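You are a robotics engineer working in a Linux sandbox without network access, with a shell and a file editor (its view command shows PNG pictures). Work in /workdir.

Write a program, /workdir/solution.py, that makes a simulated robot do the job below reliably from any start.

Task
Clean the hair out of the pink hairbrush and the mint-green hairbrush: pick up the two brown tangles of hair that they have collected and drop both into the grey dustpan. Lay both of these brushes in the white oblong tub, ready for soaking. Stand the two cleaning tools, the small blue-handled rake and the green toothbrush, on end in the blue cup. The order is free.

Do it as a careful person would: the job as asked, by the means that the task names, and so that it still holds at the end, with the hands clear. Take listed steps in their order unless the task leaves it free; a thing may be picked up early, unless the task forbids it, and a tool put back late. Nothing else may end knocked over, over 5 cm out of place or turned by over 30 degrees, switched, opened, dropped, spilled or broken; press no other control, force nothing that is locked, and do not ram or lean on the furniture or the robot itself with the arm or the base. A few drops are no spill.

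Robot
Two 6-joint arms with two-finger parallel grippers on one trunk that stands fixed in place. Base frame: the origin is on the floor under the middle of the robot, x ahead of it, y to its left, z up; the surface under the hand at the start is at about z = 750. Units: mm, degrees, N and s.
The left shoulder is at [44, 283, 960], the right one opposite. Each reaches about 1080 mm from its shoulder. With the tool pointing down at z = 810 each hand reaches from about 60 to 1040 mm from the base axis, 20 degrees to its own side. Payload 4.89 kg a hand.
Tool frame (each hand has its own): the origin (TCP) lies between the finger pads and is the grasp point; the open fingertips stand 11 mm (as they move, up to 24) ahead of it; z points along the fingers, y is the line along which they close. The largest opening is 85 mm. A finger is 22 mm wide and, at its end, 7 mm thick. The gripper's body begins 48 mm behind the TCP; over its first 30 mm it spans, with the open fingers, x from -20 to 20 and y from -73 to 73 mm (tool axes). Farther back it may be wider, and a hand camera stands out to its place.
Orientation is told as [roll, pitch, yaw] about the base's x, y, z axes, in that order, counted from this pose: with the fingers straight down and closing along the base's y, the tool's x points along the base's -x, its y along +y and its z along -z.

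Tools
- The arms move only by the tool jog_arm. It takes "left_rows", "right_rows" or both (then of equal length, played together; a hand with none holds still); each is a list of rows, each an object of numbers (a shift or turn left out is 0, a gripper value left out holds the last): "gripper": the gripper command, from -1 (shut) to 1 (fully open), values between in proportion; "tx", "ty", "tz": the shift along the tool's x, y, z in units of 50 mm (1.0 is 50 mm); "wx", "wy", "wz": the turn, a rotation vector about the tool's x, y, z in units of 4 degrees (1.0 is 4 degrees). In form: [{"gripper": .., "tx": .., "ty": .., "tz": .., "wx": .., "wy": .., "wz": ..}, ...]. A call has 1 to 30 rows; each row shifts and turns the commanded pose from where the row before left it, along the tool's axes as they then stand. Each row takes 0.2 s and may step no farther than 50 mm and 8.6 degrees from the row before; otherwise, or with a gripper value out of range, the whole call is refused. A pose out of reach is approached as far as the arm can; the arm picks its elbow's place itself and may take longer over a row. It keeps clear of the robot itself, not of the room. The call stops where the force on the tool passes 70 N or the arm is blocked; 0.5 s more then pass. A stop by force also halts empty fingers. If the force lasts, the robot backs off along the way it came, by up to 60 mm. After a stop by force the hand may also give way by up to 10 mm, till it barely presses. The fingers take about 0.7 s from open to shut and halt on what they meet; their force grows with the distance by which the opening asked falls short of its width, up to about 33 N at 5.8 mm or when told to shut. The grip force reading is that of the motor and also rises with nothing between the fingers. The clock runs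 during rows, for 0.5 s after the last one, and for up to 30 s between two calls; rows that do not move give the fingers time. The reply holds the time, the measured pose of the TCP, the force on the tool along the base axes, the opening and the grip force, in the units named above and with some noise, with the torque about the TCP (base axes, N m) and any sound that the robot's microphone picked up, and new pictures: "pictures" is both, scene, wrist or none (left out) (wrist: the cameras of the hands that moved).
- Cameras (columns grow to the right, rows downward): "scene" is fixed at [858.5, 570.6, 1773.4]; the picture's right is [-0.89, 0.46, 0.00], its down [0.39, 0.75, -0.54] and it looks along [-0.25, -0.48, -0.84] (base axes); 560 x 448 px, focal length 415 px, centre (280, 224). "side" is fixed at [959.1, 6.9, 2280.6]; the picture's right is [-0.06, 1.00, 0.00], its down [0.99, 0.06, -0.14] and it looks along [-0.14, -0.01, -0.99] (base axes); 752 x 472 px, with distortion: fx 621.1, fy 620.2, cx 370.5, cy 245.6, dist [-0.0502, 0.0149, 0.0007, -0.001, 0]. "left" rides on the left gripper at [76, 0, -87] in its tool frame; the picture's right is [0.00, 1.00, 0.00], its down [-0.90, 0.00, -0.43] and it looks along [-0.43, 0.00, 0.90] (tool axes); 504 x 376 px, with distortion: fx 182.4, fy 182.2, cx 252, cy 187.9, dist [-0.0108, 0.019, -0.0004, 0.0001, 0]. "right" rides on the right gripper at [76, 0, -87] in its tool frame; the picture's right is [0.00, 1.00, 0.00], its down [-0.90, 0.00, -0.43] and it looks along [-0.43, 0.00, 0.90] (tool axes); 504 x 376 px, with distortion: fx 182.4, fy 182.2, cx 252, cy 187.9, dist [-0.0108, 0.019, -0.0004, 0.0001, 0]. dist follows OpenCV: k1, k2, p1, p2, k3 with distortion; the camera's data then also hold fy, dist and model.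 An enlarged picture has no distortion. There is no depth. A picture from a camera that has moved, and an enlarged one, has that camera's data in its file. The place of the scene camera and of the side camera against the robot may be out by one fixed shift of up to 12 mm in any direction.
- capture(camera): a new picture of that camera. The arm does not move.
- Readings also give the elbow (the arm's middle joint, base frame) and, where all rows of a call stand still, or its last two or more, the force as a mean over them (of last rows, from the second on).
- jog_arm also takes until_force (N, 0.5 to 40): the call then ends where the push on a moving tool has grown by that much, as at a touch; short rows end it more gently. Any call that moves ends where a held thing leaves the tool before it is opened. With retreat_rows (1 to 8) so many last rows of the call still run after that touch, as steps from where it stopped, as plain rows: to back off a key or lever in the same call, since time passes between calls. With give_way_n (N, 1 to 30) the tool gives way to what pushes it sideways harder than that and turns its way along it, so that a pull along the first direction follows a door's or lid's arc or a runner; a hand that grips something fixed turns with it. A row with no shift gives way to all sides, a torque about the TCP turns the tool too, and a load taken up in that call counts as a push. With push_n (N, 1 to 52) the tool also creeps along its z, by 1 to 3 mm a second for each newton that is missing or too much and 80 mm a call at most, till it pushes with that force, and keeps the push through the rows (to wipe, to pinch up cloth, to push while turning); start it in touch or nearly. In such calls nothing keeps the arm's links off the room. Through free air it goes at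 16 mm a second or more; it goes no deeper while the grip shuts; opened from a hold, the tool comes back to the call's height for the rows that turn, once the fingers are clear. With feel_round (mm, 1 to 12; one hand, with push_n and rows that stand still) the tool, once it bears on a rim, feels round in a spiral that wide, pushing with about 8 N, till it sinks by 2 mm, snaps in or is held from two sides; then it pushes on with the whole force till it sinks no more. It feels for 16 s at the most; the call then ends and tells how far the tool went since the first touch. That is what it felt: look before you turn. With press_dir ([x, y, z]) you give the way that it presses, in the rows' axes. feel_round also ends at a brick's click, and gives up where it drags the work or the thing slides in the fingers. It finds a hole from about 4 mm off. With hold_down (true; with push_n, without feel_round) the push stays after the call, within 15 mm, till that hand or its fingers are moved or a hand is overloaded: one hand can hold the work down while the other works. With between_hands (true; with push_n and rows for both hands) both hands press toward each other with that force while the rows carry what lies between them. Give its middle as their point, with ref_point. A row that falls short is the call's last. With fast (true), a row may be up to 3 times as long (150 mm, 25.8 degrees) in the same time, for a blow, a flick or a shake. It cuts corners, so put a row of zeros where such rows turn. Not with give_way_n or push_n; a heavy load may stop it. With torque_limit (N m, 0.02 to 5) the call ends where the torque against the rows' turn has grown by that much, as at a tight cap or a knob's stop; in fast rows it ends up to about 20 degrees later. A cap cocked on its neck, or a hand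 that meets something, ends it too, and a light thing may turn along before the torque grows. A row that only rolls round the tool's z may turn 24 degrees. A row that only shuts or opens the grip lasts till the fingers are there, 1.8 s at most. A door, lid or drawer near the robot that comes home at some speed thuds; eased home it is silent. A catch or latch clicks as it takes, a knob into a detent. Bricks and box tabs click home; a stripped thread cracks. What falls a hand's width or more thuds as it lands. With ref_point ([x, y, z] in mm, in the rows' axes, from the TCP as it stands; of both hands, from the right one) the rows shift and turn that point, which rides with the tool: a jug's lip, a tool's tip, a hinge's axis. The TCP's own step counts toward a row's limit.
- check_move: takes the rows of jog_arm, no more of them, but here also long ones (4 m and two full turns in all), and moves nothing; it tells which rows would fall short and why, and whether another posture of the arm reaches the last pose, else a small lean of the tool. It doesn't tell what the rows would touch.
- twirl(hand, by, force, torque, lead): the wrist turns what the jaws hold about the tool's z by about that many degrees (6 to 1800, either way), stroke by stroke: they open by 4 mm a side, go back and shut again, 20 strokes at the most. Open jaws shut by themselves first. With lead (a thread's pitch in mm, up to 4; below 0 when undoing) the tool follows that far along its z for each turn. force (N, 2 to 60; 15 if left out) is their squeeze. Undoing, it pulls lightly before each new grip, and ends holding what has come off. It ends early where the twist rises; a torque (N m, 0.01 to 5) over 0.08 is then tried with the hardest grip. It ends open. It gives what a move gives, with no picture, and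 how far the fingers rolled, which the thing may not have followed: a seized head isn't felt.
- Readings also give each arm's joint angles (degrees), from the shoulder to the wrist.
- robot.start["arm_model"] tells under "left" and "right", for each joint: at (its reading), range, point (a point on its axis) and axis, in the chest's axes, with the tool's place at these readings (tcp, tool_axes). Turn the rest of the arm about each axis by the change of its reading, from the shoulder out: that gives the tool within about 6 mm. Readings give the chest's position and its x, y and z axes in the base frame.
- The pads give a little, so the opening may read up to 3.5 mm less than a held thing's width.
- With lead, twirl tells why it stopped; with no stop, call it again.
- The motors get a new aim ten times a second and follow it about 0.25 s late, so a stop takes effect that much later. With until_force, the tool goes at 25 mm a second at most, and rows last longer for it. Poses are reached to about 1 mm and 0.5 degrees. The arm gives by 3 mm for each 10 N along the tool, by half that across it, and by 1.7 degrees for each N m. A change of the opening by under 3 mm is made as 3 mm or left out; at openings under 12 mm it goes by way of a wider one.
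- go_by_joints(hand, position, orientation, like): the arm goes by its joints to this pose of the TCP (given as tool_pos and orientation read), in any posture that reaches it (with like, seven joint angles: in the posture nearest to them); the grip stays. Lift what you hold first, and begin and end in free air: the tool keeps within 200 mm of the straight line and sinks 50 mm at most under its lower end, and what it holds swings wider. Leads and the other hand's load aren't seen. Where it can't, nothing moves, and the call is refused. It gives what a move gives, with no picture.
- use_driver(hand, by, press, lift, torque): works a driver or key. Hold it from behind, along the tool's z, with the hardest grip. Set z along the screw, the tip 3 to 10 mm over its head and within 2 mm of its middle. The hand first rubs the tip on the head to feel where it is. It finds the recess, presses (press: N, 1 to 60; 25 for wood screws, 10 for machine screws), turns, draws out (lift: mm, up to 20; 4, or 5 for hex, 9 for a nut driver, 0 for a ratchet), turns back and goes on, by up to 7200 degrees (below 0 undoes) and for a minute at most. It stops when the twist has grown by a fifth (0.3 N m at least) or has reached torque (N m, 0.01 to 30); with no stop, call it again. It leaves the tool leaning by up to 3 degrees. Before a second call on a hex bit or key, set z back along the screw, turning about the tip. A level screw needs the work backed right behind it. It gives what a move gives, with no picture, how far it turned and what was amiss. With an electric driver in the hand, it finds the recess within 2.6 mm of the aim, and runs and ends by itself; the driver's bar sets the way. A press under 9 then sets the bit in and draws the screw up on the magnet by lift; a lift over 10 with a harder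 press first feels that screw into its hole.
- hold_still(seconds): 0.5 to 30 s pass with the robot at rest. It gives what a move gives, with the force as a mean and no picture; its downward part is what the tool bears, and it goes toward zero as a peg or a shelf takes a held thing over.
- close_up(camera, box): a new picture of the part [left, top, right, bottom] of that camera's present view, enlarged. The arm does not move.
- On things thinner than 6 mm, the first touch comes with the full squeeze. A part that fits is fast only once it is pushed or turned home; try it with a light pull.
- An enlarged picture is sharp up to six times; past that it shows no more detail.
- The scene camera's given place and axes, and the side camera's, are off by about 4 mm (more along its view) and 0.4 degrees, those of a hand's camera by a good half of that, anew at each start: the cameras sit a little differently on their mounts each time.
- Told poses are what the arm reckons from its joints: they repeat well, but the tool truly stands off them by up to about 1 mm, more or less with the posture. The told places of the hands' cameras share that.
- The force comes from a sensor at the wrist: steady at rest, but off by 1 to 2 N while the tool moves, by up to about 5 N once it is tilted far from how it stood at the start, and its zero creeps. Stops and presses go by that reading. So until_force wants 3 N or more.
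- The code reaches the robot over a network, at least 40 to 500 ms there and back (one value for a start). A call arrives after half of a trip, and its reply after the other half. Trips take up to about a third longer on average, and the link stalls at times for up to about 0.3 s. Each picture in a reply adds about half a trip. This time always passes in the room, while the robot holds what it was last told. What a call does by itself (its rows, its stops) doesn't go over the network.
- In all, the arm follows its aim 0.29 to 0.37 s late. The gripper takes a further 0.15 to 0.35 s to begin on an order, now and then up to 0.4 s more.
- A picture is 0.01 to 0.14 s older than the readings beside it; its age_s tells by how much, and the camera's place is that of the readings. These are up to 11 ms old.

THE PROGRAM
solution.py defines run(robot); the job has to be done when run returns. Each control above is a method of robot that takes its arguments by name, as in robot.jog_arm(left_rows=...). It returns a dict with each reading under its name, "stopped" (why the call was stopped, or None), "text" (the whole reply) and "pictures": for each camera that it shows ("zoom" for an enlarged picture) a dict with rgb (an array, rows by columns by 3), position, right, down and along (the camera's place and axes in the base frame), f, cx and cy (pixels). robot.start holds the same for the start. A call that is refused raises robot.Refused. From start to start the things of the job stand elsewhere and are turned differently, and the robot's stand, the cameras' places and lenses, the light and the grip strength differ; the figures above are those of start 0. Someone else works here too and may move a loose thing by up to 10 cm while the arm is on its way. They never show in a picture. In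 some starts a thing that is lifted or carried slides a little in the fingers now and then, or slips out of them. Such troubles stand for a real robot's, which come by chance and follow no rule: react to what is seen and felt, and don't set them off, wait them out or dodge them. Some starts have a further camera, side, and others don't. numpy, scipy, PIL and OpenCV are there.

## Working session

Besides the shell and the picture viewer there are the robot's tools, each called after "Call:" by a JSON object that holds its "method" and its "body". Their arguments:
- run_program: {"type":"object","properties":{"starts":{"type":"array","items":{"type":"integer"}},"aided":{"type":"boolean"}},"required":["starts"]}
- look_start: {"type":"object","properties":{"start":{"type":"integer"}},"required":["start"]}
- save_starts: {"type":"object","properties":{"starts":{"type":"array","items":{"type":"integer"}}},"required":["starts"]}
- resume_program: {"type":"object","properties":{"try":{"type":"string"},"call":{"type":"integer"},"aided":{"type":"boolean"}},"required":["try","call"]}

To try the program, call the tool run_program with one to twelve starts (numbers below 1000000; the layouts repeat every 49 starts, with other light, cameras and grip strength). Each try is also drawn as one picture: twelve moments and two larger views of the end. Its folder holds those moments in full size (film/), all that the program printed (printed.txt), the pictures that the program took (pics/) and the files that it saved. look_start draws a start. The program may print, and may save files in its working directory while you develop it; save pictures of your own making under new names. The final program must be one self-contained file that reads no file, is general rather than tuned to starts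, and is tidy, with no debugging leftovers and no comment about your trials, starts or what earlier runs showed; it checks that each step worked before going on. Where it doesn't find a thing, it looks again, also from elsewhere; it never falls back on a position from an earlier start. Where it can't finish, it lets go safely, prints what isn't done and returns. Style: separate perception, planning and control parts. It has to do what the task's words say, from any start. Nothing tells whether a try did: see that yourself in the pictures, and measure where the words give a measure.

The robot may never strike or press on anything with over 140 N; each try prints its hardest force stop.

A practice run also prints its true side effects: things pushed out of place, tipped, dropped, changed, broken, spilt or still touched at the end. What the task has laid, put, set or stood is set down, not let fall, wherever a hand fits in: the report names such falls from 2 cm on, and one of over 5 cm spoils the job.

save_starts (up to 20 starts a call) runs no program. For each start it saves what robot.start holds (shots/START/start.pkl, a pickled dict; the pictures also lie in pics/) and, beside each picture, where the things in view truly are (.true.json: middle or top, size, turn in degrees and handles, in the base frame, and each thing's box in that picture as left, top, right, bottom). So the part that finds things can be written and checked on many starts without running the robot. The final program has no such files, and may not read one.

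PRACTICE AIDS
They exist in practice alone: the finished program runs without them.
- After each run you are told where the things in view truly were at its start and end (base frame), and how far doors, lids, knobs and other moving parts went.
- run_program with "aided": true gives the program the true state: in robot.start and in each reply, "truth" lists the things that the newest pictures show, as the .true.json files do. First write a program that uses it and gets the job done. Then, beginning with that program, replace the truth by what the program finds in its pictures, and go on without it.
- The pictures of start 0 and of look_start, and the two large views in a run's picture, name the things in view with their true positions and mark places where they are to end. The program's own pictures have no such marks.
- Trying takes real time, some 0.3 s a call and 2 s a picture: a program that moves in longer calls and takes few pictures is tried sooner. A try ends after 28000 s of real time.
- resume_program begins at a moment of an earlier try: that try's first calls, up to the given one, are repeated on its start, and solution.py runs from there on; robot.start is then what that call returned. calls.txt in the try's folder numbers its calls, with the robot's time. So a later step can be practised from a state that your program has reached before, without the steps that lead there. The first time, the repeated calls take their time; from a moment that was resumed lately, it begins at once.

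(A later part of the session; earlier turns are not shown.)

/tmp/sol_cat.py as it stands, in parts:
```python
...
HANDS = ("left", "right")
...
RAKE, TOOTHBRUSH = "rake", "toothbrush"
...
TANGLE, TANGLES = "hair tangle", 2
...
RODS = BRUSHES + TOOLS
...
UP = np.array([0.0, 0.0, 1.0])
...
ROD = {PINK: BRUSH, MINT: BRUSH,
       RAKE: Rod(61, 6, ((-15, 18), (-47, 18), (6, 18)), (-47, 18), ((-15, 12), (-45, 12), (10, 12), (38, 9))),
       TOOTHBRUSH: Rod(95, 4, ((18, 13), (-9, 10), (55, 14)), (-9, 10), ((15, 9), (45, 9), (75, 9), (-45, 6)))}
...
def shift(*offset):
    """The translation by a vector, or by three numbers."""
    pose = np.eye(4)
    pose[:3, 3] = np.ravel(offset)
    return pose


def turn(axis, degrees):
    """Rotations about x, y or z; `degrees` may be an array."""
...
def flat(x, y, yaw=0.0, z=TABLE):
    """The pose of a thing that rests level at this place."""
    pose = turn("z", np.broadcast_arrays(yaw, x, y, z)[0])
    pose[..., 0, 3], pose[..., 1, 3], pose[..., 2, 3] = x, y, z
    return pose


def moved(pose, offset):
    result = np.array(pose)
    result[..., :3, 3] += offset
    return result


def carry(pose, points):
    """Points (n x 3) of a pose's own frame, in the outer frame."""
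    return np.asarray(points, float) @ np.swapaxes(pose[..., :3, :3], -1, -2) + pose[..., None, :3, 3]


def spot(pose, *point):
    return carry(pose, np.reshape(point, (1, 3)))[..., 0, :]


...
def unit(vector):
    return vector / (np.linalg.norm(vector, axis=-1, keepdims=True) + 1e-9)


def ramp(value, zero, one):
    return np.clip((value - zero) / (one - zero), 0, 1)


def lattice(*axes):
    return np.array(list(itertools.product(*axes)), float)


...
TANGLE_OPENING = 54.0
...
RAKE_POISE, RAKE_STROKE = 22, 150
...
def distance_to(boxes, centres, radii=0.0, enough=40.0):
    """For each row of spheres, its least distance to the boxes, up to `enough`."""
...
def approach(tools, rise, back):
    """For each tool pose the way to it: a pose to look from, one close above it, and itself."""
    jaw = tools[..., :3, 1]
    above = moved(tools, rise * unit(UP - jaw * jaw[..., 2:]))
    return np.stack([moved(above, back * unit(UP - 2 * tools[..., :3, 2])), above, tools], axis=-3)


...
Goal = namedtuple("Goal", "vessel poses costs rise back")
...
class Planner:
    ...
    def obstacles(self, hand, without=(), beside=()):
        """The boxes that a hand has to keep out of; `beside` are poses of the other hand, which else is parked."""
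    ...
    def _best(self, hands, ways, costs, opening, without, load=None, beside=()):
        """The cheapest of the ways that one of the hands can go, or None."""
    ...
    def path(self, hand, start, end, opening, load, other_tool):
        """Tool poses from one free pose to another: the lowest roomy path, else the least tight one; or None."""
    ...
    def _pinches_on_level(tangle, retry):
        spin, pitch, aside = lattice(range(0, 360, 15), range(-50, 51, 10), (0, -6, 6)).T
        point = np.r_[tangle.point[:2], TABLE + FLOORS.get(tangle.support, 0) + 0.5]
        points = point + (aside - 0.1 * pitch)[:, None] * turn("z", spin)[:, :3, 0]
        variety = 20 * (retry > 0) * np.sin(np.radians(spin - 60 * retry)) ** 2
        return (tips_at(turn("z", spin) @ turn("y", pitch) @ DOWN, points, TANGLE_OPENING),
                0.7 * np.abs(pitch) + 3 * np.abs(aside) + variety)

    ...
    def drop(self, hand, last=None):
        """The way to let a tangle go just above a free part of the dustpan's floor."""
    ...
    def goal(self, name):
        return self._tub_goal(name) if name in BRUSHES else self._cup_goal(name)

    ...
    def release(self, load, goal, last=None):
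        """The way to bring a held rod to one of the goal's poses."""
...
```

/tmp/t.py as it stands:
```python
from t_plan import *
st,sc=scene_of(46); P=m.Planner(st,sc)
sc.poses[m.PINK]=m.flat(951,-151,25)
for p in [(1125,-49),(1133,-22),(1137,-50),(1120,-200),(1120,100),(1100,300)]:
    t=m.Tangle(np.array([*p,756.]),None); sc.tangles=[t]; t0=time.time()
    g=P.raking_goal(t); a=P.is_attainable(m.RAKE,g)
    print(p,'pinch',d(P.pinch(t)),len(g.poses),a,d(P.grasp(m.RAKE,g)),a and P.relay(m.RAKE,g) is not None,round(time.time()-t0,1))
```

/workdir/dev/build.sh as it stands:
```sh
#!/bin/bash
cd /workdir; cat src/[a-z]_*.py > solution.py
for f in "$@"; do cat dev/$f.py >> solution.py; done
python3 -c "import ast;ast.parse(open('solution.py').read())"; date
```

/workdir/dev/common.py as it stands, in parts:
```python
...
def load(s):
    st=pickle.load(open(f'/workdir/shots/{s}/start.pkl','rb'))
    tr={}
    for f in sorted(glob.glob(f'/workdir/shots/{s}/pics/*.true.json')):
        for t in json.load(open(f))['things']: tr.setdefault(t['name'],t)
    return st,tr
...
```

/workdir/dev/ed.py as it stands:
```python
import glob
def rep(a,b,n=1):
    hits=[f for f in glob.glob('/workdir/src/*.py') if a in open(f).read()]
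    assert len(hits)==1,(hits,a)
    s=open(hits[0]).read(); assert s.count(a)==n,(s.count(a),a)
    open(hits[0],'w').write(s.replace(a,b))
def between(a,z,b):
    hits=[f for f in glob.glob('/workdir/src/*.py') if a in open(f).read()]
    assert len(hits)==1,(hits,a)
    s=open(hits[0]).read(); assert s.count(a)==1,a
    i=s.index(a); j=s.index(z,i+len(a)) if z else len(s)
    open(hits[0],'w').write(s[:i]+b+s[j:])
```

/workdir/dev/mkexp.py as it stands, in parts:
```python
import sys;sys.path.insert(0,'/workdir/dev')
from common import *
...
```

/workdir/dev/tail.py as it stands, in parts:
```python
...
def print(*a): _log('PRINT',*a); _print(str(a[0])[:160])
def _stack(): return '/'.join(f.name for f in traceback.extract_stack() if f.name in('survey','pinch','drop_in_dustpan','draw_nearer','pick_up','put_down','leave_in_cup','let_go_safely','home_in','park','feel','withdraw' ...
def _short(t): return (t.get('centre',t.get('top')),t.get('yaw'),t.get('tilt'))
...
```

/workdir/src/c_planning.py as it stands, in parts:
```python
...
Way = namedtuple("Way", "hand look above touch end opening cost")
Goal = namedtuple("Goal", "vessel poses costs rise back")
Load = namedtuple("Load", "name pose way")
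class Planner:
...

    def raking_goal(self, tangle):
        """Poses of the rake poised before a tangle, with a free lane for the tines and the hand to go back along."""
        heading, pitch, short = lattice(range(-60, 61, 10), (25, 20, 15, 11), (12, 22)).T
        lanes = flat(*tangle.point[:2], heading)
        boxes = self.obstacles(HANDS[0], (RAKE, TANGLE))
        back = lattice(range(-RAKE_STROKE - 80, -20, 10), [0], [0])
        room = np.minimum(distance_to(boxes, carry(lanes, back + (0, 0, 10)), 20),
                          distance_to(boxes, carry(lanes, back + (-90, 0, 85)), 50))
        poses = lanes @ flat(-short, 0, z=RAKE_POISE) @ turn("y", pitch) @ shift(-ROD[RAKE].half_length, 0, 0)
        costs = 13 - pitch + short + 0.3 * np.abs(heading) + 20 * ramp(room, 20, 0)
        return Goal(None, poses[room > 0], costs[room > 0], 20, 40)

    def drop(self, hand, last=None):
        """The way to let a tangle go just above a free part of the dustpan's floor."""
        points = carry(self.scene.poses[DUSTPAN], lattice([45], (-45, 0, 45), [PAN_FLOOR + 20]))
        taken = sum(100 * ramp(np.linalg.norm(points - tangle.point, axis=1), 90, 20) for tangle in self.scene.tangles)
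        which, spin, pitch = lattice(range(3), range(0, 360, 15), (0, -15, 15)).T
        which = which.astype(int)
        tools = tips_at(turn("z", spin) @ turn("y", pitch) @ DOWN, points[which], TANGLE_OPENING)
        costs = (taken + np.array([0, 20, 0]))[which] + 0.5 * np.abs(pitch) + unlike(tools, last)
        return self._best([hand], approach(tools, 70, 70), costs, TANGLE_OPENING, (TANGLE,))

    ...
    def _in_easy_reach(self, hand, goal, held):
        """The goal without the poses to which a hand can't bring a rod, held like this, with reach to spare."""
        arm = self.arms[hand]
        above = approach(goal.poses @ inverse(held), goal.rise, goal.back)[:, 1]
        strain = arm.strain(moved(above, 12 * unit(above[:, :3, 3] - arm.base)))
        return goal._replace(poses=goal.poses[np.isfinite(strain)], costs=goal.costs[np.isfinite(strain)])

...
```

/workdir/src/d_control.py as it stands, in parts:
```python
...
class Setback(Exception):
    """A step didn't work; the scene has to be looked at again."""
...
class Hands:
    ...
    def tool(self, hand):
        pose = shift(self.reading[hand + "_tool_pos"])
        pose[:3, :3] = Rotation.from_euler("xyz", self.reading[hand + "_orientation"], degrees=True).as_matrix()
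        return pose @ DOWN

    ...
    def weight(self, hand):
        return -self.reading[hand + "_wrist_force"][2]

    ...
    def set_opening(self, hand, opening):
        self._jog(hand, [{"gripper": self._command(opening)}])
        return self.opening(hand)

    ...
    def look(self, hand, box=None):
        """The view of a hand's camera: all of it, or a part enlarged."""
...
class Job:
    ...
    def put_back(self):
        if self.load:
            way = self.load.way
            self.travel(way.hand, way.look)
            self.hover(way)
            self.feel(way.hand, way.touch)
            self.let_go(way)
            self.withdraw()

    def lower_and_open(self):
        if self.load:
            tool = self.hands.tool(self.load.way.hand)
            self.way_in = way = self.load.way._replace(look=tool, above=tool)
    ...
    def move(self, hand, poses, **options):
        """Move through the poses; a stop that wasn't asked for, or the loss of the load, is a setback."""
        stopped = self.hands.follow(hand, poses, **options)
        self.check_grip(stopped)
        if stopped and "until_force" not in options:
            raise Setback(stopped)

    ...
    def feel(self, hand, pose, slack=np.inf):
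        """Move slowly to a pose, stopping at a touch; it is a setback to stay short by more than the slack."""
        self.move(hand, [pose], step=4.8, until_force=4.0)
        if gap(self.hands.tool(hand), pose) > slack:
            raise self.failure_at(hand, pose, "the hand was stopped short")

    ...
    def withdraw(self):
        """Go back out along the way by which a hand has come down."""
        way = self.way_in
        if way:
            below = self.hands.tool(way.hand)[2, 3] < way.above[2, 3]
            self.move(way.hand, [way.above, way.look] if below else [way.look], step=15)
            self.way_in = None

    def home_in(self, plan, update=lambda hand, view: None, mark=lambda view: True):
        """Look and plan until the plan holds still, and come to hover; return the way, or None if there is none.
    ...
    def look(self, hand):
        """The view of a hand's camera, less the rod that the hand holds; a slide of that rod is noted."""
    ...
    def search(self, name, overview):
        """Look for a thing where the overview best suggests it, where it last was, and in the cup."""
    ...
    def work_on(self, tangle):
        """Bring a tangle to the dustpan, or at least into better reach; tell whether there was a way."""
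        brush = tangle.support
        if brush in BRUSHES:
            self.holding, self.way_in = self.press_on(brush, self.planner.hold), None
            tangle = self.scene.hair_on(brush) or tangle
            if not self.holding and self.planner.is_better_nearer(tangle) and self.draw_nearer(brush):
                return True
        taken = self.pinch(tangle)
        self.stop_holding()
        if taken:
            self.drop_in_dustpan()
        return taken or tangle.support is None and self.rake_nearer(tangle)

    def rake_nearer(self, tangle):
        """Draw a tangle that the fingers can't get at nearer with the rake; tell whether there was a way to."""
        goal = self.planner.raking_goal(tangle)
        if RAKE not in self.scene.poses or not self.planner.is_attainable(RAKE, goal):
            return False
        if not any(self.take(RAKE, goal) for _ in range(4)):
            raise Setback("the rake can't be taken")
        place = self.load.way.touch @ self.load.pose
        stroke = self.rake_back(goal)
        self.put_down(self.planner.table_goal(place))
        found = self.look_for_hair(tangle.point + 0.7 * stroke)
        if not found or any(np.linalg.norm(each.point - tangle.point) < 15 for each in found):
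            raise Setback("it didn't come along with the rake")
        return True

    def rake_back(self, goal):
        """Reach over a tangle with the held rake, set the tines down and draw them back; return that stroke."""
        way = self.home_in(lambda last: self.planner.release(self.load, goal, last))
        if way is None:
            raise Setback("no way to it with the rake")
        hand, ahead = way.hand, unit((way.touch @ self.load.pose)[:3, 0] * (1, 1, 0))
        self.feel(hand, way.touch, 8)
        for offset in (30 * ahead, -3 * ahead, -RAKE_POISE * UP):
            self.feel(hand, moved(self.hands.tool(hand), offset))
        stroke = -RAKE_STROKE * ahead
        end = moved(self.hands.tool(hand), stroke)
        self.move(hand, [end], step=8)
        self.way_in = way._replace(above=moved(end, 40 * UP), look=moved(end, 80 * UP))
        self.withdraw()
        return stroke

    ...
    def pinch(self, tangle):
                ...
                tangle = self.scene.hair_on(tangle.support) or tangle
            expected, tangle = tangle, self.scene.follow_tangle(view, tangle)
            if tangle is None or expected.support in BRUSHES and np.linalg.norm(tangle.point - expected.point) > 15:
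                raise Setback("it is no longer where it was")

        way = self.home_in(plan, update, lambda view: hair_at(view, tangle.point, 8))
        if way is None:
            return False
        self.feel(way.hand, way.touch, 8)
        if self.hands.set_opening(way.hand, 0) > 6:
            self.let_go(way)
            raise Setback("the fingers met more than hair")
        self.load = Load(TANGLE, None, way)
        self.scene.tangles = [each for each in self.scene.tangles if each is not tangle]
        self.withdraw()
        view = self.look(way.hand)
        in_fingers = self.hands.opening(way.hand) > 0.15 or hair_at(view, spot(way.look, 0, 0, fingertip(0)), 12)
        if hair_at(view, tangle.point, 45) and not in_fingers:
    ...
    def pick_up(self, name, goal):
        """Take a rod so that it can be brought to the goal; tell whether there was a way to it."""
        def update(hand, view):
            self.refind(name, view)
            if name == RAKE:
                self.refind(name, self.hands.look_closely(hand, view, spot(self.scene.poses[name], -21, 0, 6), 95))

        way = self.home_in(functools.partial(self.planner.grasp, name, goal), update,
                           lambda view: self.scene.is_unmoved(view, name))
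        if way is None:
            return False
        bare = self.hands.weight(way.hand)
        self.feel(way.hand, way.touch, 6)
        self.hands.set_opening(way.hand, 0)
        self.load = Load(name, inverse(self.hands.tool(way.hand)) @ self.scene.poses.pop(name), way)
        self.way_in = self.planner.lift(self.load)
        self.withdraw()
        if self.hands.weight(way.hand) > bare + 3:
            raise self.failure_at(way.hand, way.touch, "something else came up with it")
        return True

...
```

```bash
cd /workdir; sed -i "s/'look_into_cup'))/'look_into_cup','rake_back','look_for_hair'))/" dev/tail.py; grep -n "PRINT\|TRUTH round\|TRUTH dustpan\|tangles" runs/038_start46/log.txt | cut -c1-170 | awk '!/tangles \[\] /' | head -90
```

```text
17:   8.8   36       tangles [([831, 179, 794], 'mint hairbrush'), ([1127, -70, 780], 'pink hairbrush')] true [[1134, -65, 780], [830, 178, 794]]
30:  44.0   94       TRUTH round hair tangle ([1130.0, -44.0, 755.0], None, None)
107: 153.4  368       tangles [([1127, -51, 756], None)] true [[1130, -44, 755], [830, 178, 794]]
108: 153.4  368 PRINT hair tangle: it didn't come along with the rake
124: 164.4  409       tangles [([832, 177, 794], 'mint hairbrush'), ([1125, -51, 756], None)] true [[1130, -44, 755], [830, 178, 794]]
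125: 164.4  435 #85 jog r 11 survey/search_tangles/park [398.7, -640.1, 1169.2] [0, 0, 0] w 84.7 F [0.1, -0.4, -0.6] 
126: 181.4  441 #86 jog l 8 survey/search_tangles [866.2, 167.8, 959.3] [0, -10, -17] w 85.1 F [0.5, 0.6, 0.4] 
127: 183.9  442 #87 capture left survey/search_tangles shot 31
128: 183.9  443 #88 close_up left survey/search_tangles shot 32
129: 183.9  447 #89 jog l 2 survey/search_tangles [875.8, 247.1, 949.8] [0, 0, -17] w 85.1 F [0.0, 0.1, -0.2] 
130: 186.4  448 #90 capture left survey/search_tangles shot 33
131: 186.4  449 #91 close_up left survey/search_tangles shot 34
132: 186.4  453 #92 jog l 4 survey/search_tangles [826.4, 96.3, 950.6] [0, 0, -17] w 85.1 F [-0.4, 0.4, -0.6] 
133: 189.3  454 #93 capture left survey/search_tangles shot 35
134: 189.3  456 #94 close_up left survey/search_tangles shot 36
135: 189.3  456       tangles [([832, 179, 794], 'mint hairbrush')] true [[1130, -44, 755], [830, 178, 794]]
136: 189.3  463 #95 jog l 16 survey/search_tangles/park [401.8, 640.8, 1170.1] [0, 0, 0] w 85.1 F [0.2, 0.0, -0.6] 
137: 193.8  471 #96 jog r 19 survey/search_tangles [1024.1, -89.0, 932.5] [0, -50, 19] w 84.7 F [-0.8, -0.9, 1.0] 
138: 198.4  473 #97 capture right survey/search_tangles shot 37
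139: 198.4  474 #98 close_up right survey/search_tangles shot 38
140: 198.4  477 #99 jog r 2 survey/search_tangles [993.2, -13.4, 915.6] [0, -40, 19] w 84.7 F [-0.2, -1.2, 0.3] 
141: 200.2  478 #100 capture right survey/search_tangles shot 39
142: 200.2  479 #101 close_up right survey/search_tangles shot 40
143: 200.2  482 #102 jog r 4 survey/search_tangles [1044.8, -164.5, 915.0] [0, -40, 19] w 84.7 F [-0.4, -0.9, 0.8] 
144: 202.2  483 #103 capture right survey/search_tangles shot 41
145: 202.2  485 #104 close_up right survey/search_tangles shot 42
146: 202.2  485       tangles [([1126, -49, 756], None)] true [[1130, -44, 755], [830, 178, 794]]
177: 248.0  650       tangles [([627, -34, 760], 'dustpan')] true [[1130, -44, 755], [628, -34, 758]]
229: 329.8  858       TRUTH round hair tangle ([641.0, 300.0, 835.0], None, None)
233: 331.8  863       TRUTH round hair tangle ([626.0, 326.0, 789.0], None, None)
240: 340.1  881       TRUTH round hair tangle ([627.0, 321.0, 757.0], None, None)
253: 349.5  904 PRINT hair tangle: it didn't come along with the rake
269: 360.1  939       tangles [([624, 326, 756], None), ([627, -37, 760], 'dustpan')] true [[627, 321, 757], [628, -34, 758]]
270: 360.1  965 #193 jog r 8 survey/search_tangles/park [399.0, -640.0, 1169.5] [1, 0, 0] w 85.1 F [0.3, 0.2, -0.2] 
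271: 375.9  969 #194 jog l 7 survey/search_tangles [693.2, 314.7, 950.1] [0, 0, -9] w 85.1 F [0.1, -0.8, -0.1] 
272: 378.1  970 #195 capture left survey/search_tangles shot 75
273: 378.1  972 #196 close_up left survey/search_tangles shot 76
274: 378.1  974 #197 jog l 3 survey/search_tangles [656.2, 402.3, 950.4] [0, 0, -9] w 85.1 F [0.1, -1.1, -0.8] 
275: 379.9  975 #198 capture left survey/search_tangles shot 77
276: 379.9  976 #199 close_up left survey/search_tangles shot 78
277: 379.9  979 #200 jog l 4 survey/search_tangles [630.8, 243.6, 949.4] [0, 0, -9] w 85.1 F [-0.7, -0.2, -0.2] 
278: 381.9  980 #201 capture left survey/search_tangles shot 79
279: 381.9  981 #202 close_up left survey/search_tangles shot 80
280: 381.9  981       tangles [([626, 325, 756], None)] true [[627, 321, 757], [628, -34, 758]]
293: 402.4 1029       TRUTH round hair tangle ([629.0, 314.0, 760.0], None, None)
306: 425.0 1086       TRUTH round hair tangle ([626.0, 315.0, 760.0], None, None)
328: 442.2 1129       tangles [([629, 317, 756], None)] true [[626, 315, 760], [628, -34, 758]]
329: 442.2 1129 PRINT hair tangle: it didn't come along with the rake
345: 454.3 1163       tangles [([625, 318, 756], None), ([628, -36, 760], 'dustpan')] true [[626, 315, 760], [628, -34, 758]]
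346: 454.3 1187 #247 jog r 12 survey/search_tangles/park [401.1, -640.2, 1165.7] [0, 0, 0] w 85.1 F [0.4, 0.5, -0.1] 
347: 468.8 1192 #248 jog l 7 survey/search_tangles [693.9, 305.9, 950.1] [0, 0, -10] w 85.1 F [0.7, -0.3, -0.6] 
348: 471.9 1194 #249 capture left survey/search_tangles shot 99
349: 471.9 1195 #250 close_up left survey/search_tangles shot 100
350: 471.9 1198 #251 jog l 3 survey/search_tangles [658.9, 393.9, 950.0] [0, 0, -10] w 85.1 F [0.5, -0.3, -0.8] 
351: 473.9 1200 #252 capture left survey/search_tangles shot 101
352: 473.9 1201 #253 close_up left survey/search_tangles shot 102
353: 473.9 1204 #254 jog l 4 survey/search_tangles [630.6, 235.5, 950.4] [0, 0, -10] w 85.1 F [0.0, 0.3, -0.6] 
354: 475.9 1206 #255 capture left survey/search_tangles shot 103
355: 475.9 1207 #256 close_up left survey/search_tangles shot 104
356: 475.9 1207       tangles [([626, 318, 756], None)] true [[626, 315, 760], [628, -34, 758]]
365: 488.7 1249       TRUTH round hair tangle ([633.0, 308.0, 796.0], None, None)
368: 491.6 1262       TRUTH round hair tangle ([627.0, 294.0, 761.0], None, None)
378: 503.3 1291 PRINT hair tangle: it is not seen in the dustpan
394: 515.5 1330       tangles [([628, 294, 756], None), ([630, -34, 760], 'dustpan')] true [[627, 294, 761], [628, -34, 758]]
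395: 515.5 1356 #281 jog r 13 survey/search_tangles/park [400.3, -639.6, 1169.8] [0, 0, 0] w 85.1 F [0.8, 0.6, 0.0] 
396: 530.7 1362 #282 jog l 7 survey/search_tangles [697.2, 278.7, 950.1] [0, 0, -13] w 85.1 F [0.7, -0.1, -0.4] 
397: 533.7 1363 #283 capture left survey/search_tangles shot 115
398: 533.7 1365 #284 close_up left survey/search_tangles shot 116
399: 533.7 1368 #285 jog l 3 survey/search_tangles [665.0, 368.0, 949.8] [0, 0, -12] w 85.1 F [0.5, -0.6, -0.9] 
400: 535.7 1369 #286 capture left survey/search_tangles shot 117
401: 535.7 1371 #287 close_up left survey/search_tangles shot 118
402: 535.7 1374 #288 jog l 4 survey/search_tangles [629.8, 209.8, 950.4] [0, 0, -12] w 85.1 F [0.0, -0.1, -1.8] 
403: 537.6 1375 #289 capture left survey/search_tangles shot 119
404: 537.6 1376 #290 close_up left survey/search_tangles shot 120
405: 537.6 1377       tangles [([628, 294, 756], None)] true [[627, 294, 761], [628, -34, 758]]
432: 581.3 1504       TRUTH round hair tangle ([623.0, 299.0, 760.0], None, None)
454: 598.3 1548       tangles [([627, 300, 756], None)] true [[623, 299, 760], [628, -34, 758]]
455: 598.3 1548 PRINT hair tangle: it didn't come along with the rake
471: 608.2 1583       tangles [([622, 301, 756], None), ([629, -36, 760], 'dustpan')] true [[623, 299, 760], [628, -34, 758]]
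472: 608.2 1610 #337 jog r 11 survey/search_tangles/park [401.2, -641.2, 1168.4] [0, 0, 0] w 85.1 F [0.7, 0.4, -0.4] 
473: 624.5 1614 #338 jog l 7 survey/search_tangles [690.1, 288.4, 950.3] [0, 0, -12] w 85.1 F [0.1, -0.4, -0.3] 
474: 626.7 1615 #339 capture left survey/search_tangles shot 140
475: 626.7 1617 #340 close_up left survey/search_tangles shot 141
476: 626.7 1619 #341 jog l 3 survey/search_tangles [657.6, 375.3, 950.7] [0, 0, -12] w 85.1 F [0.4, -0.3, -1.0] 
477: 628.5 1620 #342 capture left survey/search_tangles shot 142
478: 628.5 1621 #343 close_up left survey/search_tangles shot 143
479: 628.5 1625 #344 jog l 4 survey/search_tangles [625.2, 217.6, 949.4] [0, 0, -12] w 85.1 F [0.1, 0.7, -0.7] 
480: 630.6 1626 #345 capture left survey/search_tangles shot 144
481: 630.6 1627 #346 close_up left survey/search_tangles shot 145
482: 630.6 1627       tangles [([623, 301, 756], None)] true [[623, 299, 760], [628, -34, 758]]
```

```bash
cd /workdir; for r in 038_start46 038_start95 038_start193; do echo $r; grep -n "jog . [0-9]* feel \|TRUTH round" runs/$r/log.txt | cut -c1-150 | head -24; done
```

```text
038_start46
30:  44.0   94       TRUTH round hair tangle ([1130.0, -44.0, 755.0], None, None)
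77: 110.3  261 #52 jog r 4 feel [1005.9, -48.6, 826.9] [1, 29, -180] w 18.0 F [0.0, -0.1, -0.7] 
78: 113.0  264 #53 jog r 7 feel [1012.6, -49.4, 826.8] [0, 29, -180] w 18.0 F [-0.4, -0.6, -0.7] 
79: 114.3  266 #54 jog r 1 feel [1009.5, -49.5, 826.5] [0, 29, -180] w 18.0 F [0.1, -0.4, -1.1] 
80: 115.2  273 #55 jog r 5 feel [1010.3, -49.4, 807.1] [0, 30, -180] w 18.0 F [0.0, -0.5, 0.2] stopped in row 5 (right hand): the force on the tool ch
220: 307.7  790 #160 jog r 5 feel [1004.8, -49.7, 825.1] [0, 35, -180] w 18.0 F [0.0, -0.6, -0.6] 
221: 310.1  796 #161 jog r 7 feel [1030.2, -49.9, 824.7] [0, 35, -180] w 18.0 F [0.0, -0.3, -1.0] 
222: 312.3  798 #162 jog r 1 feel [1027.1, -49.9, 824.2] [0, 35, -180] w 18.0 F [0.2, -0.6, -0.9] 
223: 313.2  806 #163 jog r 5 feel [1028.3, -49.4, 804.5] [0, 36, -180] w 18.0 F [-0.7, -0.3, 2.4] 
229: 329.8  858       TRUTH round hair tangle ([641.0, 300.0, 835.0], None, None)
233: 331.8  863       TRUTH round hair tangle ([626.0, 326.0, 789.0], None, None)
240: 340.1  881       TRUTH round hair tangle ([627.0, 321.0, 757.0], None, None)
293: 402.4 1029       TRUTH round hair tangle ([629.0, 314.0, 760.0], None, None)
298: 404.4 1041 #215 jog l 5 feel [556.6, 336.9, 826.7] [0, -25, 170] w 18.0 F [-1.3, -0.9, -1.0] 
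299: 406.8 1048 #216 jog l 7 feel [586.6, 331.8, 826.4] [0, -25, 170] w 18.0 F [-1.7, -0.7, -1.3] 
300: 408.9 1051 #217 jog l 1 feel [583.3, 332.5, 826.1] [0, -25, 170] w 18.0 F [-0.6, -1.2, -1.6] 
301: 409.9 1056 #218 jog l 5 feel [583.8, 332.7, 806.2] [0, -25, 170] w 18.0 F [-1.3, -0.8, -1.0] stopped in row 5 (left hand): the force on the tool 
306: 425.0 1086       TRUTH round hair tangle ([626.0, 315.0, 760.0], None, None)
365: 488.7 1249       TRUTH round hair tangle ([633.0, 308.0, 796.0], None, None)
368: 491.6 1262       TRUTH round hair tangle ([627.0, 294.0, 761.0], None, None)
424: 561.2 1443 #305 jog l 5 feel [558.8, 305.7, 826.7] [1, -25, 170] w 18.0 F [-0.9, -0.9, -1.4] 
425: 563.6 1451 #306 jog l 7 feel [587.9, 300.0, 826.8] [1, -25, 170] w 18.0 F [-0.9, -0.6, -1.7] 
426: 565.7 1454 #307 jog l 1 feel [585.0, 301.0, 827.0] [1, -25, 170] w 18.0 F [-0.5, 0.2, -1.9] 
427: 566.6 1463 #308 jog l 5 feel [585.2, 300.8, 808.0] [1, -25, 170] w 18.0 F [-0.6, -0.2, -1.6] stopped in row 5 (left hand): the force on the tool 
038_start95
30:  48.6  122       TRUTH round hair tangle ([1129.0, -44.0, 755.0], None, None)
75: 121.8  317 #52 jog r 5 feel [1004.4, -48.2, 825.8] [0, 35, -180] w 18.1 F [-1.0, -0.4, 1.2] 
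76: 125.0  324 #53 jog r 7 feel [1029.7, -49.3, 825.4] [0, 35, -180] w 18.1 F [-0.7, -0.1, 1.0] 
77: 127.4  327 #54 jog r 1 feel [1027.0, -49.1, 825.8] [0, 35, -180] w 18.1 F [-1.1, -0.5, 0.6] 
78: 128.8  334 #55 jog r 5 feel [1027.3, -49.0, 803.8] [0, 36, -180] w 18.1 F [-0.5, -0.7, 2.1] 
84: 146.7  380       TRUTH round hair tangle ([969.0, -36.0, 755.0], None, None)
146: 245.8  707       TRUTH round hair tangle ([951.0, -41.0, 852.0], None, None)
149: 249.2  726       TRUTH round hair tangle ([539.0, -50.0, 921.0], None, None)
153: 252.4  747       TRUTH round hair tangle ([538.0, -50.0, 851.0], None, None)
158: 262.7  800       TRUTH round hair tangle ([533.0, -45.0, 760.0], None, None)
038_start193
30:  46.8  119       TRUTH round hair tangle ([1130.0, -42.0, 755.0], None, None)
76: 115.6  302 #52 jog r 4 feel [1016.9, -45.5, 843.6] [0, 34, -180] w 18.0 F [-0.2, -3.3, 1.5] 
77: 118.2  307 #53 jog r 7 feel [1026.3, -46.4, 843.2] [0, 34, -180] w 18.0 F [-0.7, -3.7, 1.3] 
78: 119.6  310 #54 jog r 1 feel [1023.5, -45.6, 842.8] [0, 34, -180] w 18.0 F [-0.3, -3.0, 0.6] 
79: 120.6  316 #55 jog r 5 feel [1023.1, -45.7, 821.1] [0, 34, -180] w 18.0 F [-0.4, -3.5, 1.1] 
85: 137.6  356       TRUTH round hair tangle ([1131.0, -45.0, 756.0], None, None)
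203: 301.7  838 #148 jog r 5 feel [1009.1, -48.2, 826.1] [0, 35, -180] w 18.0 F [-0.4, -3.2, 1.8] 
204: 304.4  842 #149 jog r 7 feel [1028.9, -49.1, 825.6] [0, 35, -180] w 18.0 F [-0.3, -3.3, 1.2] 
205: 306.4  844 #150 jog r 1 feel [1026.3, -48.8, 825.6] [0, 35, -180] w 18.0 F [-0.2, -3.6, 1.8] 
206: 307.4  850 #151 jog r 5 feel [1026.6, -48.9, 804.2] [0, 35, -180] w 18.0 F [-0.5, -3.3, 3.6] 
212: 324.6  890       TRUTH round hair tangle ([1131.0, -37.0, 756.0], None, None)
281: 412.2 1098 #204 jog r 5 feel [1011.7, -36.1, 824.0] [0, 39, -180] w 18.0 F [-0.5, -4.1, 2.3] 
282: 414.8 1103 #205 jog r 7 feel [1033.6, -37.0, 823.4] [0, 39, -180] w 18.0 F [-0.4, -3.5, 1.5] 
283: 417.0 1105 #206 jog r 1 feel [1030.7, -37.2, 823.2] [0, 39, -180] w 18.0 F [-0.2, -3.2, 1.2] 
284: 418.0 1112 #207 jog r 5 feel [1031.0, -36.9, 802.8] [0, 40, -180] w 18.0 F [-0.6, -3.9, 4.0] 
290: 435.0 1161       TRUTH round hair tangle ([977.0, -35.0, 756.0], None, None)
322: 476.9 1256       TRUTH round hair tangle ([962.0, -20.0, 855.0], None, None)
325: 480.2 1276       TRUTH round hair tangle ([535.0, -46.0, 925.0], None, None)
329: 483.1 1293       TRUTH round hair tangle ([536.0, -46.0, 856.0], None, None)
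334: 492.6 1338       TRUTH round hair tangle ([532.0, -46.0, 760.0], None, None)
```

```bash
cd /workdir; grep -n "PRINT\|TRUTH round\|TRUTH dustpan\|TRUTH long\|  tangles\|pinch\|drop_in" runs/038_start46/log.txt | cut -c1-190 | awk -F: '$1>355 && $1<380 || $1>482' | head -70
```

```text
356: 475.9 1207       tangles [([626, 318, 756], None)] true [[626, 315, 760], [628, -34, 758]]
357: 475.9 1215 #257 jog l 8 pinch/home_in [633.7, 303.5, 869.0] [0, 30, -60] w 85.1 F [-0.4, -0.9, -0.3] 
358: 479.8 1216 #258 capture left pinch/home_in shot 105
359: 479.8 1220 #259 jog l 3 pinch/home_in/hover [625.4, 320.8, 817.1] [0, 30, -60] w 54.3 F [-0.4, -0.9, -0.3] 
360: 481.5 1221 #260 capture left pinch/home_in shot 106
361: 481.5 1226 #261 jog l 9 pinch/feel [624.4, 321.2, 776.4] [-1, 30, -60] w 54.3 F [0.0, -1.3, 0.1] 
362: 484.3 1236 #262 jog l 1 pinch [624.5, 321.0, 776.9] [0, 30, -60] w 0.0 F [0.3, -1.2, 1.3] 
363: 486.6 1248 #263 jog l 7 pinch/withdraw [633.1, 304.0, 868.0] [0, 30, -60] w 0.0 F [-0.6, -0.7, -13.4] 
364: 488.7 1249 #264 capture left pinch shot 107
365: 488.7 1249       TRUTH round hair tangle ([633.0, 308.0, 796.0], None, None)
366: 488.7 1261 #265 jog l 9 drop_in_dustpan/home_in [538.9, -48.9, 937.8] [0, 0, -30] w 0.0 F [0.6, -0.2, -0.6] 
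367: 491.6 1262 #266 capture left drop_in_dustpan/home_in shot 108
368: 491.6 1262       TRUTH round hair tangle ([627.0, 294.0, 761.0], None, None)
371: 491.6 1269 #267 jog l 4 drop_in_dustpan/home_in/hover [543.7, -48.5, 867.3] [0, 0, -30] w 0.0 F [0.8, -0.2, -0.7] 
372: 494.2 1270 #268 capture left drop_in_dustpan/home_in shot 109
373: 494.2 1281 #269 jog l 15 drop_in_dustpan/feel [543.9, -48.6, 796.6] [0, 0, -30] w 0.0 F [0.0, -0.6, -1.0] 
374: 499.0 1285 #270 jog l 1 drop_in_dustpan [543.8, -48.6, 796.5] [0, 0, -30] w 54.3 F [0.5, -0.3, -1.0] 
375: 500.5 1290 #271 jog l 10 drop_in_dustpan/withdraw [542.8, -49.3, 937.9] [0, 0, -30] w 54.3 F [0.0, 0.1, -1.4] 
376: 503.3 1291 #272 capture left drop_in_dustpan shot 110
377: 503.3 1291       tangles [] true [[627, 294, 761], [628, -34, 758]]
378: 503.3 1291 PRINT hair tangle: it is not seen in the dustpan
483: 630.6 1630 #347 jog l 5 pinch/home_in [622.3, 301.4, 869.9] [0, 0, -45] w 85.1 F [0.4, 0.2, -1.1] 
484: 632.9 1632 #348 capture left pinch/home_in shot 146
485: 632.9 1634 #349 jog l 3 pinch/home_in/hover [623.0, 300.9, 814.7] [0, 0, -45] w 54.3 F [0.7, 0.0, -0.4] 
486: 634.5 1635 #350 capture left pinch/home_in shot 147
487: 634.5 1640 #351 jog l 9 pinch/feel [622.9, 300.9, 774.9] [0, 0, -45] w 54.3 F [0.0, -0.2, -0.7] 
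488: 637.3 1647 #352 jog l 1 pinch [622.9, 300.8, 775.1] [0, 0, -45] w 1.1 F [-0.1, -0.4, 0.0] 
489: 639.0 1659 #353 jog l 7 pinch/withdraw [622.8, 301.7, 869.8] [0, 0, -45] w 0.0 F [0.0, -0.3, -18.1] 
490: 641.3 1661 #354 capture left pinch shot 148
491: 641.3 1661       TRUTH round hair tangle ([625.0, 298.0, 809.0], None, None)
492: 641.3 1673 #355 jog l 8 drop_in_dustpan/home_in [539.8, -48.0, 938.5] [0, 0, -30] w 0.0 F [1.3, 4.8, -22.4] 
493: 643.9 1675 #356 capture left drop_in_dustpan/home_in shot 149
494: 643.9 1675       TRUTH round hair tangle ([548.0, -25.0, 815.0], None, None)
495: 643.9 1675       TRUTH dustpan ([548.0, -73.0, 782.0], -74.0, 0)
496: 643.9 1675       TRUTH long hair tangle ([594.0, -73.0, 758.0], None, None)
499: 643.9 1684 #357 jog l 2 drop_in_dustpan/home_in [531.6, -80.1, 939.5] [0, 0, -30] w 0.0 F [0.2, -0.2, -1.4] stopped in row 1 (left hand): the held thing left the tool; the commanded pos
500: 646.0 1684 PRINT hair tangle: it is not in the fingers
503: 649.0 1695       TRUTH round hair tangle ([550.0, -11.0, 760.0], None, None)
517: 657.5 1725       tangles [([592, -74, 760], 'dustpan'), ([555, -17, 756], None)] true [[550, -11, 760], [594, -73, 758]]
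528: 681.2 1770       tangles [([593, -73, 760], 'dustpan')] true [[550, -11, 760], [594, -73, 758]]
538: 688.5 1787       tangles [] true [[550, -11, 760], [594, -73, 758]]
548: 696.6 1808       tangles [] true [[550, -11, 760], [594, -73, 758]]
559: 710.4 1838       tangles [] true [[550, -11, 760], [594, -73, 758]]
569: 717.8 1856       tangles [] true [[550, -11, 760], [594, -73, 758]]
580: 732.0 1886       tangles [([594, -72, 760], 'dustpan')] true [[550, -11, 760], [594, -73, 758]]
590: 741.8 1909       tangles [] true [[550, -11, 760], [594, -73, 758]]
591: 741.8 1909 PRINT hair tangle: not both are seen in the dustpan
607: 755.0 1949       tangles [([591, -75, 760], 'dustpan')] true [[550, -11, 760], [594, -73, 758]]
618: 780.6 1994       tangles [([593, -72, 760], 'dustpan')] true [[550, -11, 760], [594, -73, 758]]
628: 788.1 2012       tangles [] true [[550, -11, 760], [594, -73, 758]]
638: 794.5 2029       tangles [] true [[550, -11, 760], [594, -73, 758]]
649: 807.5 2059       tangles [] true [[550, -11, 760], [594, -73, 758]]
659: 813.3 2075       tangles [] true [[550, -11, 760], [594, -73, 758]]
670: 827.5 2104       tangles [] true [[550, -11, 760], [594, -73, 758]]
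693: 861.9 2182 PRINT hair tangle: not both are seen in the dustpan
709: 872.8 2216       tangles [([593, -72, 760], 'dustpan')] true [[550, -11, 760], [594, -73, 758]]
720: 894.4 2258       tangles [([593, -73, 760], 'dustpan')] true [[550, -11, 760], [594, -73, 758]]
730: 901.9 2278       tangles [] true [[550, -11, 760], [594, -73, 758]]
740: 908.0 2295       tangles [] true [[550, -11, 760], [594, -73, 758]]
751: 920.9 2327       tangles [] true [[550, -11, 760], [594, -73, 758]]
762: 933.8 2358       tangles [] true [[550, -11, 760], [594, -73, 758]]
773: 945.2 2385       tangles [] true [[550, -11, 760], [594, -73, 758]]
818:1009.2 2524 PRINT hair tangle: not both are seen in the dustpan
834:1019.7 2558       tangles [([592, -73, 760], 'dustpan')] true [[550, -11, 760], [594, -73, 758]]
845:1046.4 2603       tangles [([593, -72, 760], 'dustpan')] true [[550, -11, 760], [594, -73, 758]]
855:1054.8 2622       tangles [] true [[550, -11, 760], [594, -73, 758]]
865:1062.8 2642       tangles [] true [[550, -11, 760], [594, -73, 758]]
876:1078.3 2671       tangles [] true [[550, -11, 760], [594, -73, 758]]
887:1092.7 2698       tangles [] true [[550, -11, 760], [594, -73, 758]]
924:1134.8 2771 PRINT hair tangle: not both are seen in the dustpan
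```

```bash
cd /workdir; grep -n "PRINT\|TRUTH round\|TRUTH .*hairbrush\|TRUTH long\|  tangles\|pinch \|press_on " runs/038_start44/log.txt | cut -c1-170 | head -60
```

```text
17:  10.3   50       tangles [([974, 56, 794], 'mint hairbrush'), ([1093, -60, 780], 'pink hairbrush')] true [[1097, -57, 781], [973, 57, 794]]
25:  39.6  102 #15 jog l 3 draw_nearer/press_on [914.1, 107.7, 789.3] [0, -10, -21] w 0.0 F [-1.2, 1.3, 6.5] 
26:  41.3  112 #16 jog l 17 draw_nearer/press_on [785.3, 117.1, 789.2] [0, -11, -21] w 0.0 F [2.3, -0.2, 5.2] 
30:  50.2  124       TRUTH long hair tangle ([844.0, 66.0, 794.0], None, None)
31:  50.2  124       TRUTH mint hairbrush ([823.0, 89.0, 764.0], -35.0, 0)
40:  69.6  166 #26 jog r 3 press_on [746.2, 135.4, 783.3] [-45, 0, 89] w 0.0 F [-1.9, -1.9, 5.5] 
46:  81.8  207 #32 jog l 1 pinch [843.1, 65.8, 806.6] [0, 0, -51] w 1.2 F [0.1, 0.3, 1.0] 
48:  86.2  226 #34 capture left pinch shot 11
49:  86.2  226       TRUTH long hair tangle ([844.0, 64.0, 887.0], None, None)
54:  96.6  293       TRUTH long hair tangle ([626.0, -14.0, 924.0], None, None)
58: 100.0  313       TRUTH long hair tangle ([626.0, -14.0, 854.0], None, None)
63: 110.6  358       TRUTH long hair tangle ([624.0, -11.0, 759.0], None, None)
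64: 110.6  359       tangles [([626, -13, 760], 'dustpan')] true [[1097, -57, 781], [624, -11, 759]]
72: 128.7  397 #51 jog r 3 draw_nearer/press_on [975.0, -173.7, 788.8] [0, -15, 17] w 0.0 F [-1.6, -1.1, 6.5] 
73: 130.3  411 #52 jog r 17 draw_nearer/press_on [879.5, -261.0, 788.8] [0, -16, 17] w 0.0 F [0.9, 0.7, 6.4] 
77: 139.3  426       TRUTH round hair tangle ([1001.0, -144.0, 781.0], None, None)
78: 139.3  426       TRUTH pink hairbrush ([934.0, -208.0, 764.0], 43.0, 0)
86: 149.2  460 #61 jog r 1 pinch [993.2, -151.5, 802.2] [0, -20, 44] w 0.0 F [-0.9, -0.2, 3.2] stopped in row 1 (right hand): the held thing left the tool; the commanded 
88: 153.7  471 #63 capture right pinch shot 20
89: 153.7  471       TRUTH round hair tangle ([999.0, -102.0, 755.0], None, None)
90: 153.7  471       TRUTH pink hairbrush ([927.0, -202.0, 764.0], 46.0, 0)
92: 155.9  480 #65 jog r 1 pinch [992.9, -151.2, 841.2] [0, -20, 44] w 54.9 F [-0.9, -0.4, 0.5] 
93: 157.7  480 PRINT hair tangle: it stayed behind
110: 171.3  528       tangles [([625, -11, 760], 'dustpan'), ([999, -102, 756], None)] true [[999, -102, 755], [624, -11, 759]]
121: 199.9  582       tangles [([1000, -103, 756], None)] true [[999, -102, 755], [624, -11, 759]]
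122: 199.9  582 PRINT hair tangle: there is no way to pinch it
138: 213.3  621       tangles [([626, -17, 760], 'dustpan'), ([998, -101, 756], None)] true [[999, -102, 755], [624, -11, 759]]
149: 240.5  674       tangles [([998, -101, 756], None)] true [[999, -102, 755], [624, -11, 759]]
161: 265.3  724       TRUTH mint hairbrush ([769.0, 452.0, 958.0], 17.0, 20)
165: 269.3  733       TRUTH mint hairbrush ([805.0, 352.0, 866.0], 17.0, 20)
171: 283.5  764       TRUTH mint hairbrush ([792.0, 386.0, 768.0], 19.0, 0)
204: 343.8  906       TRUTH round hair tangle ([915.0, -32.0, 755.0], None, None)
205: 343.8  906       TRUTH pink hairbrush ([927.0, -205.0, 764.0], 47.0, 0)
227: 372.8  963       tangles [([915, -33, 756], None)] true [[915, -32, 755], [624, -11, 759]]
234: 389.3  995 #168 jog l 1 pinch [914.9, -30.0, 777.2] [0, -20, -45] w 1.2 F [0.4, 1.0, -0.2] 
236: 393.7 1008 #170 capture left pinch shot 64
237: 393.7 1008       TRUTH round hair tangle ([908.0, -23.0, 855.0], None, None)
240: 396.8 1024       TRUTH round hair tangle ([604.0, -101.0, 921.0], None, None)
244: 400.2 1042       TRUTH round hair tangle ([604.0, -100.0, 851.0], None, None)
249: 410.6 1080       TRUTH round hair tangle ([598.0, -96.0, 759.0], None, None)
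250: 410.6 1080       tangles [([599, -97, 760], 'dustpan')] true [[598, -96, 759], [624, -11, 759]]
262: 436.3 1128       TRUTH pink hairbrush ([699.0, 159.0, 861.0], 0.0, 1)
265: 438.8 1134       TRUTH pink hairbrush ([700.0, 160.0, 806.0], -1.0, 1)
271: 448.7 1151       TRUTH pink hairbrush ([701.0, 160.0, 764.0], -1.0, 0)
284: 473.4 1190       TRUTH pink hairbrush ([838.0, 253.0, 960.0], 20.0, 19)
288: 477.5 1198       TRUTH pink hairbrush ([801.0, 352.0, 867.0], 19.0, 19)
294: 491.8 1218       TRUTH pink hairbrush ([813.0, 316.0, 768.0], 18.0, 0)
344: 570.7 1364 PRINT toothbrush: it is not in the fingers
362: 585.5 1405       tangles [([625, -12, 760], 'dustpan'), ([595, -94, 760], 'dustpan')] true [[598, -96, 759], [624, -11, 759]]
383: 634.2 1501 PRINT toothbrush: it is not in the fingers
401: 649.4 1541       tangles [([606, -100, 760], 'dustpan'), ([625, -13, 760], 'dustpan')] true [[598, -96, 759], [624, -11, 759]]
462: 747.9 1739       tangles [([625, -12, 760], 'dustpan'), ([598, -95, 760], 'dustpan')] true [[598, -96, 759], [624, -11, 759]]
465: 767.2 1760 PRINT The job is done.
```

```bash
cd /workdir; grep -H "pinch/withdraw" runs/*/log.txt | python3 -c "
import sys,re
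n=0
for l in sys.stdin:
    m=re.search(r'F \[([^\]]*)\]',l); f=[float(x) for x in m.group(1).split(',')]; n+=1
    if f[2]<-4: print(l[:170].rstrip())
print(n)"; grep "jog . [0-9]* feel " runs/038_start44/log.txt | cut -c1-150
cat > /tmp/e.py <<'EOF'
import sys; sys.path.insert(0,'/workdir/dev')
from ed import *
between('''    def raking_goal(self, tangle):''','''    def drop(self, hand, last=None):''','''    def is_beyond_fingers(self, tangle):
        """Whether a tangle lies on the counter where it couldn't be pinched even with the rods cleared away."""
        tools, costs = self._pinches_on_level(tangle, 0)
        way = self._best(HANDS, approach(tools, 40, 55), costs, TANGLE_OPENING, RODS + (TANGLE,))
        return tangle.support is None and way is None

    def raking_goal(self, tangle):
        """Poses of the rake poised before a tangle, with a free lane for the tines and the hand to go back along."""
        heading, short = lattice(range(-90, 91, 10), (12, 22)).T
        lanes = flat(*tangle.point[:2], heading)
        boxes = self.obstacles(HANDS[0], (RAKE, TANGLE))
        back = lattice(range(-RAKE_STROKE - 80, -20, 10), [0], [0])
        room = np.minimum(distance_to(boxes, carry(lanes, back + (0, 0, 10)), 20),
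                          distance_to(boxes, carry(lanes, back + (-90, 0, 85)), 50))
        poses = lanes @ flat(-short, 0, z=RAKE_POISE) @ turn("y", 12) @ shift(-ROD[RAKE].half_length, 0, 0)
        costs = short + 0.3 * np.abs(heading) + 20 * ramp(room, 20, 0)
        return Goal(None, poses[room > 0], costs[room > 0], 20, 40, spare=28)

''')
rep('''"vessel poses costs rise back")''','''"vessel poses costs rise back spare", defaults=[12])''')
rep("moved(above, 12 * unit(above","moved(above, goal.spare * unit(above")
rep("return taken or tangle.support is None and self.rake_nearer(tangle)","return taken or self.planner.is_beyond_fingers(tangle) and self.rake_nearer(tangle)")
rep("self.rake_back(goal)","self.rake_back(tangle, goal)")
between('''    def rake_back(self, goal):''','''        stroke = -RAKE_STROKE * ahead''','''    def rake_back(self, tangle, goal):
        """Reach over a tangle with the held rake, set the tines down and draw them back; return that stroke."""
        way = self.home_in(lambda last: self.planner.release(self.load, goal, last))
        if way is None:
            raise Setback("no way to it with the rake")
        hand, rake = way.hand, way.touch @ self.load.pose
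        ahead = unit(rake[:3, 0] * (1, 1, 0))
        over = (tangle.point - spot(rake, ROD[RAKE].half_length, 0, 0)) @ ahead + 20
        self.feel(hand, way.touch, 8)
        self.feel(hand, moved(way.touch, over * ahead))
        self.move(hand, [moved(self.hands.tool(hand), -RAKE_POISE * UP - 2 * ahead)], step=1.2, until_force=3.0)
''')
rep('''        self.feel(way.hand, way.touch, 8)
        if self.hands.set_opening(way.hand, 0) > 6:''','''        bare = self.hands.weight(way.hand)
        self.feel(way.hand, way.touch, 8)
        if self.hands.set_opening(way.hand, 0) > 6:''')
rep('''        self.withdraw()
        view = self.look(way.hand)
        in_fingers''','''        self.withdraw()
        if self.hands.weight(way.hand) > bare + 6:
            raise Setback("it is caught on something")
        view = self.look(way.hand)
        in_fingers''')
EOF
python3 /tmp/e.py && dev/build.sh && python3 dev/lint.py; cd dev; PYTHONPATH=.:$PYTHONPATH python3 /tmp/t.py; cd ..; dev/build.sh tail
```

```text
runs/038_start46/log.txt: 486.6 1248 #263 jog l 7 pinch/withdraw [633.1, 304.0, 868.0] [0, 30, -60] w 0.0 F [-0.6, -0.7, -13.4]
runs/038_start46/log.txt: 639.0 1659 #353 jog l 7 pinch/withdraw [622.8, 301.7, 869.8] [0, 0, -45] w 0.0 F [0.0, -0.3, -18.1]
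396
 319.7  847 #136 jog l 5 feel [931.3, -44.9, 818.5] [0, 25, 140] w 17.9 F [0.9, 1.1, -0.5] 
 322.7  852 #137 jog l 7 feel [954.0, -63.6, 817.7] [0, 25, 140] w 17.9 F [0.5, 1.1, -1.5] 
 325.1  855 #138 jog l 1 feel [952.8, -61.9, 818.0] [0, 25, 140] w 17.9 F [0.5, 0.7, -0.8] 
 326.3  861 #139 jog l 5 feel [952.8, -62.4, 804.2] [0, 25, 140] w 17.9 F [1.2, 1.0, -0.9] stopped in row 5 (left hand): the force on the tool changed
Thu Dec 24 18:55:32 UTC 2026
unused []
unknown set()
unused in update {'goal'}
long [] lines 1987
(1125, -49) pinch None 16 False None False 0.2
(1133, -22) pinch None 12 False None False 0.2
(1137, -50) pinch None 8 False None False 0.1
(1120, -200) pinch None 12 True None True 0.4
(1120, 100) pinch None 20 True None True 0.4
(1100, 300) pinch l t40 c42 28 True l t30 c59 True 0.4
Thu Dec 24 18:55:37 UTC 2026
```

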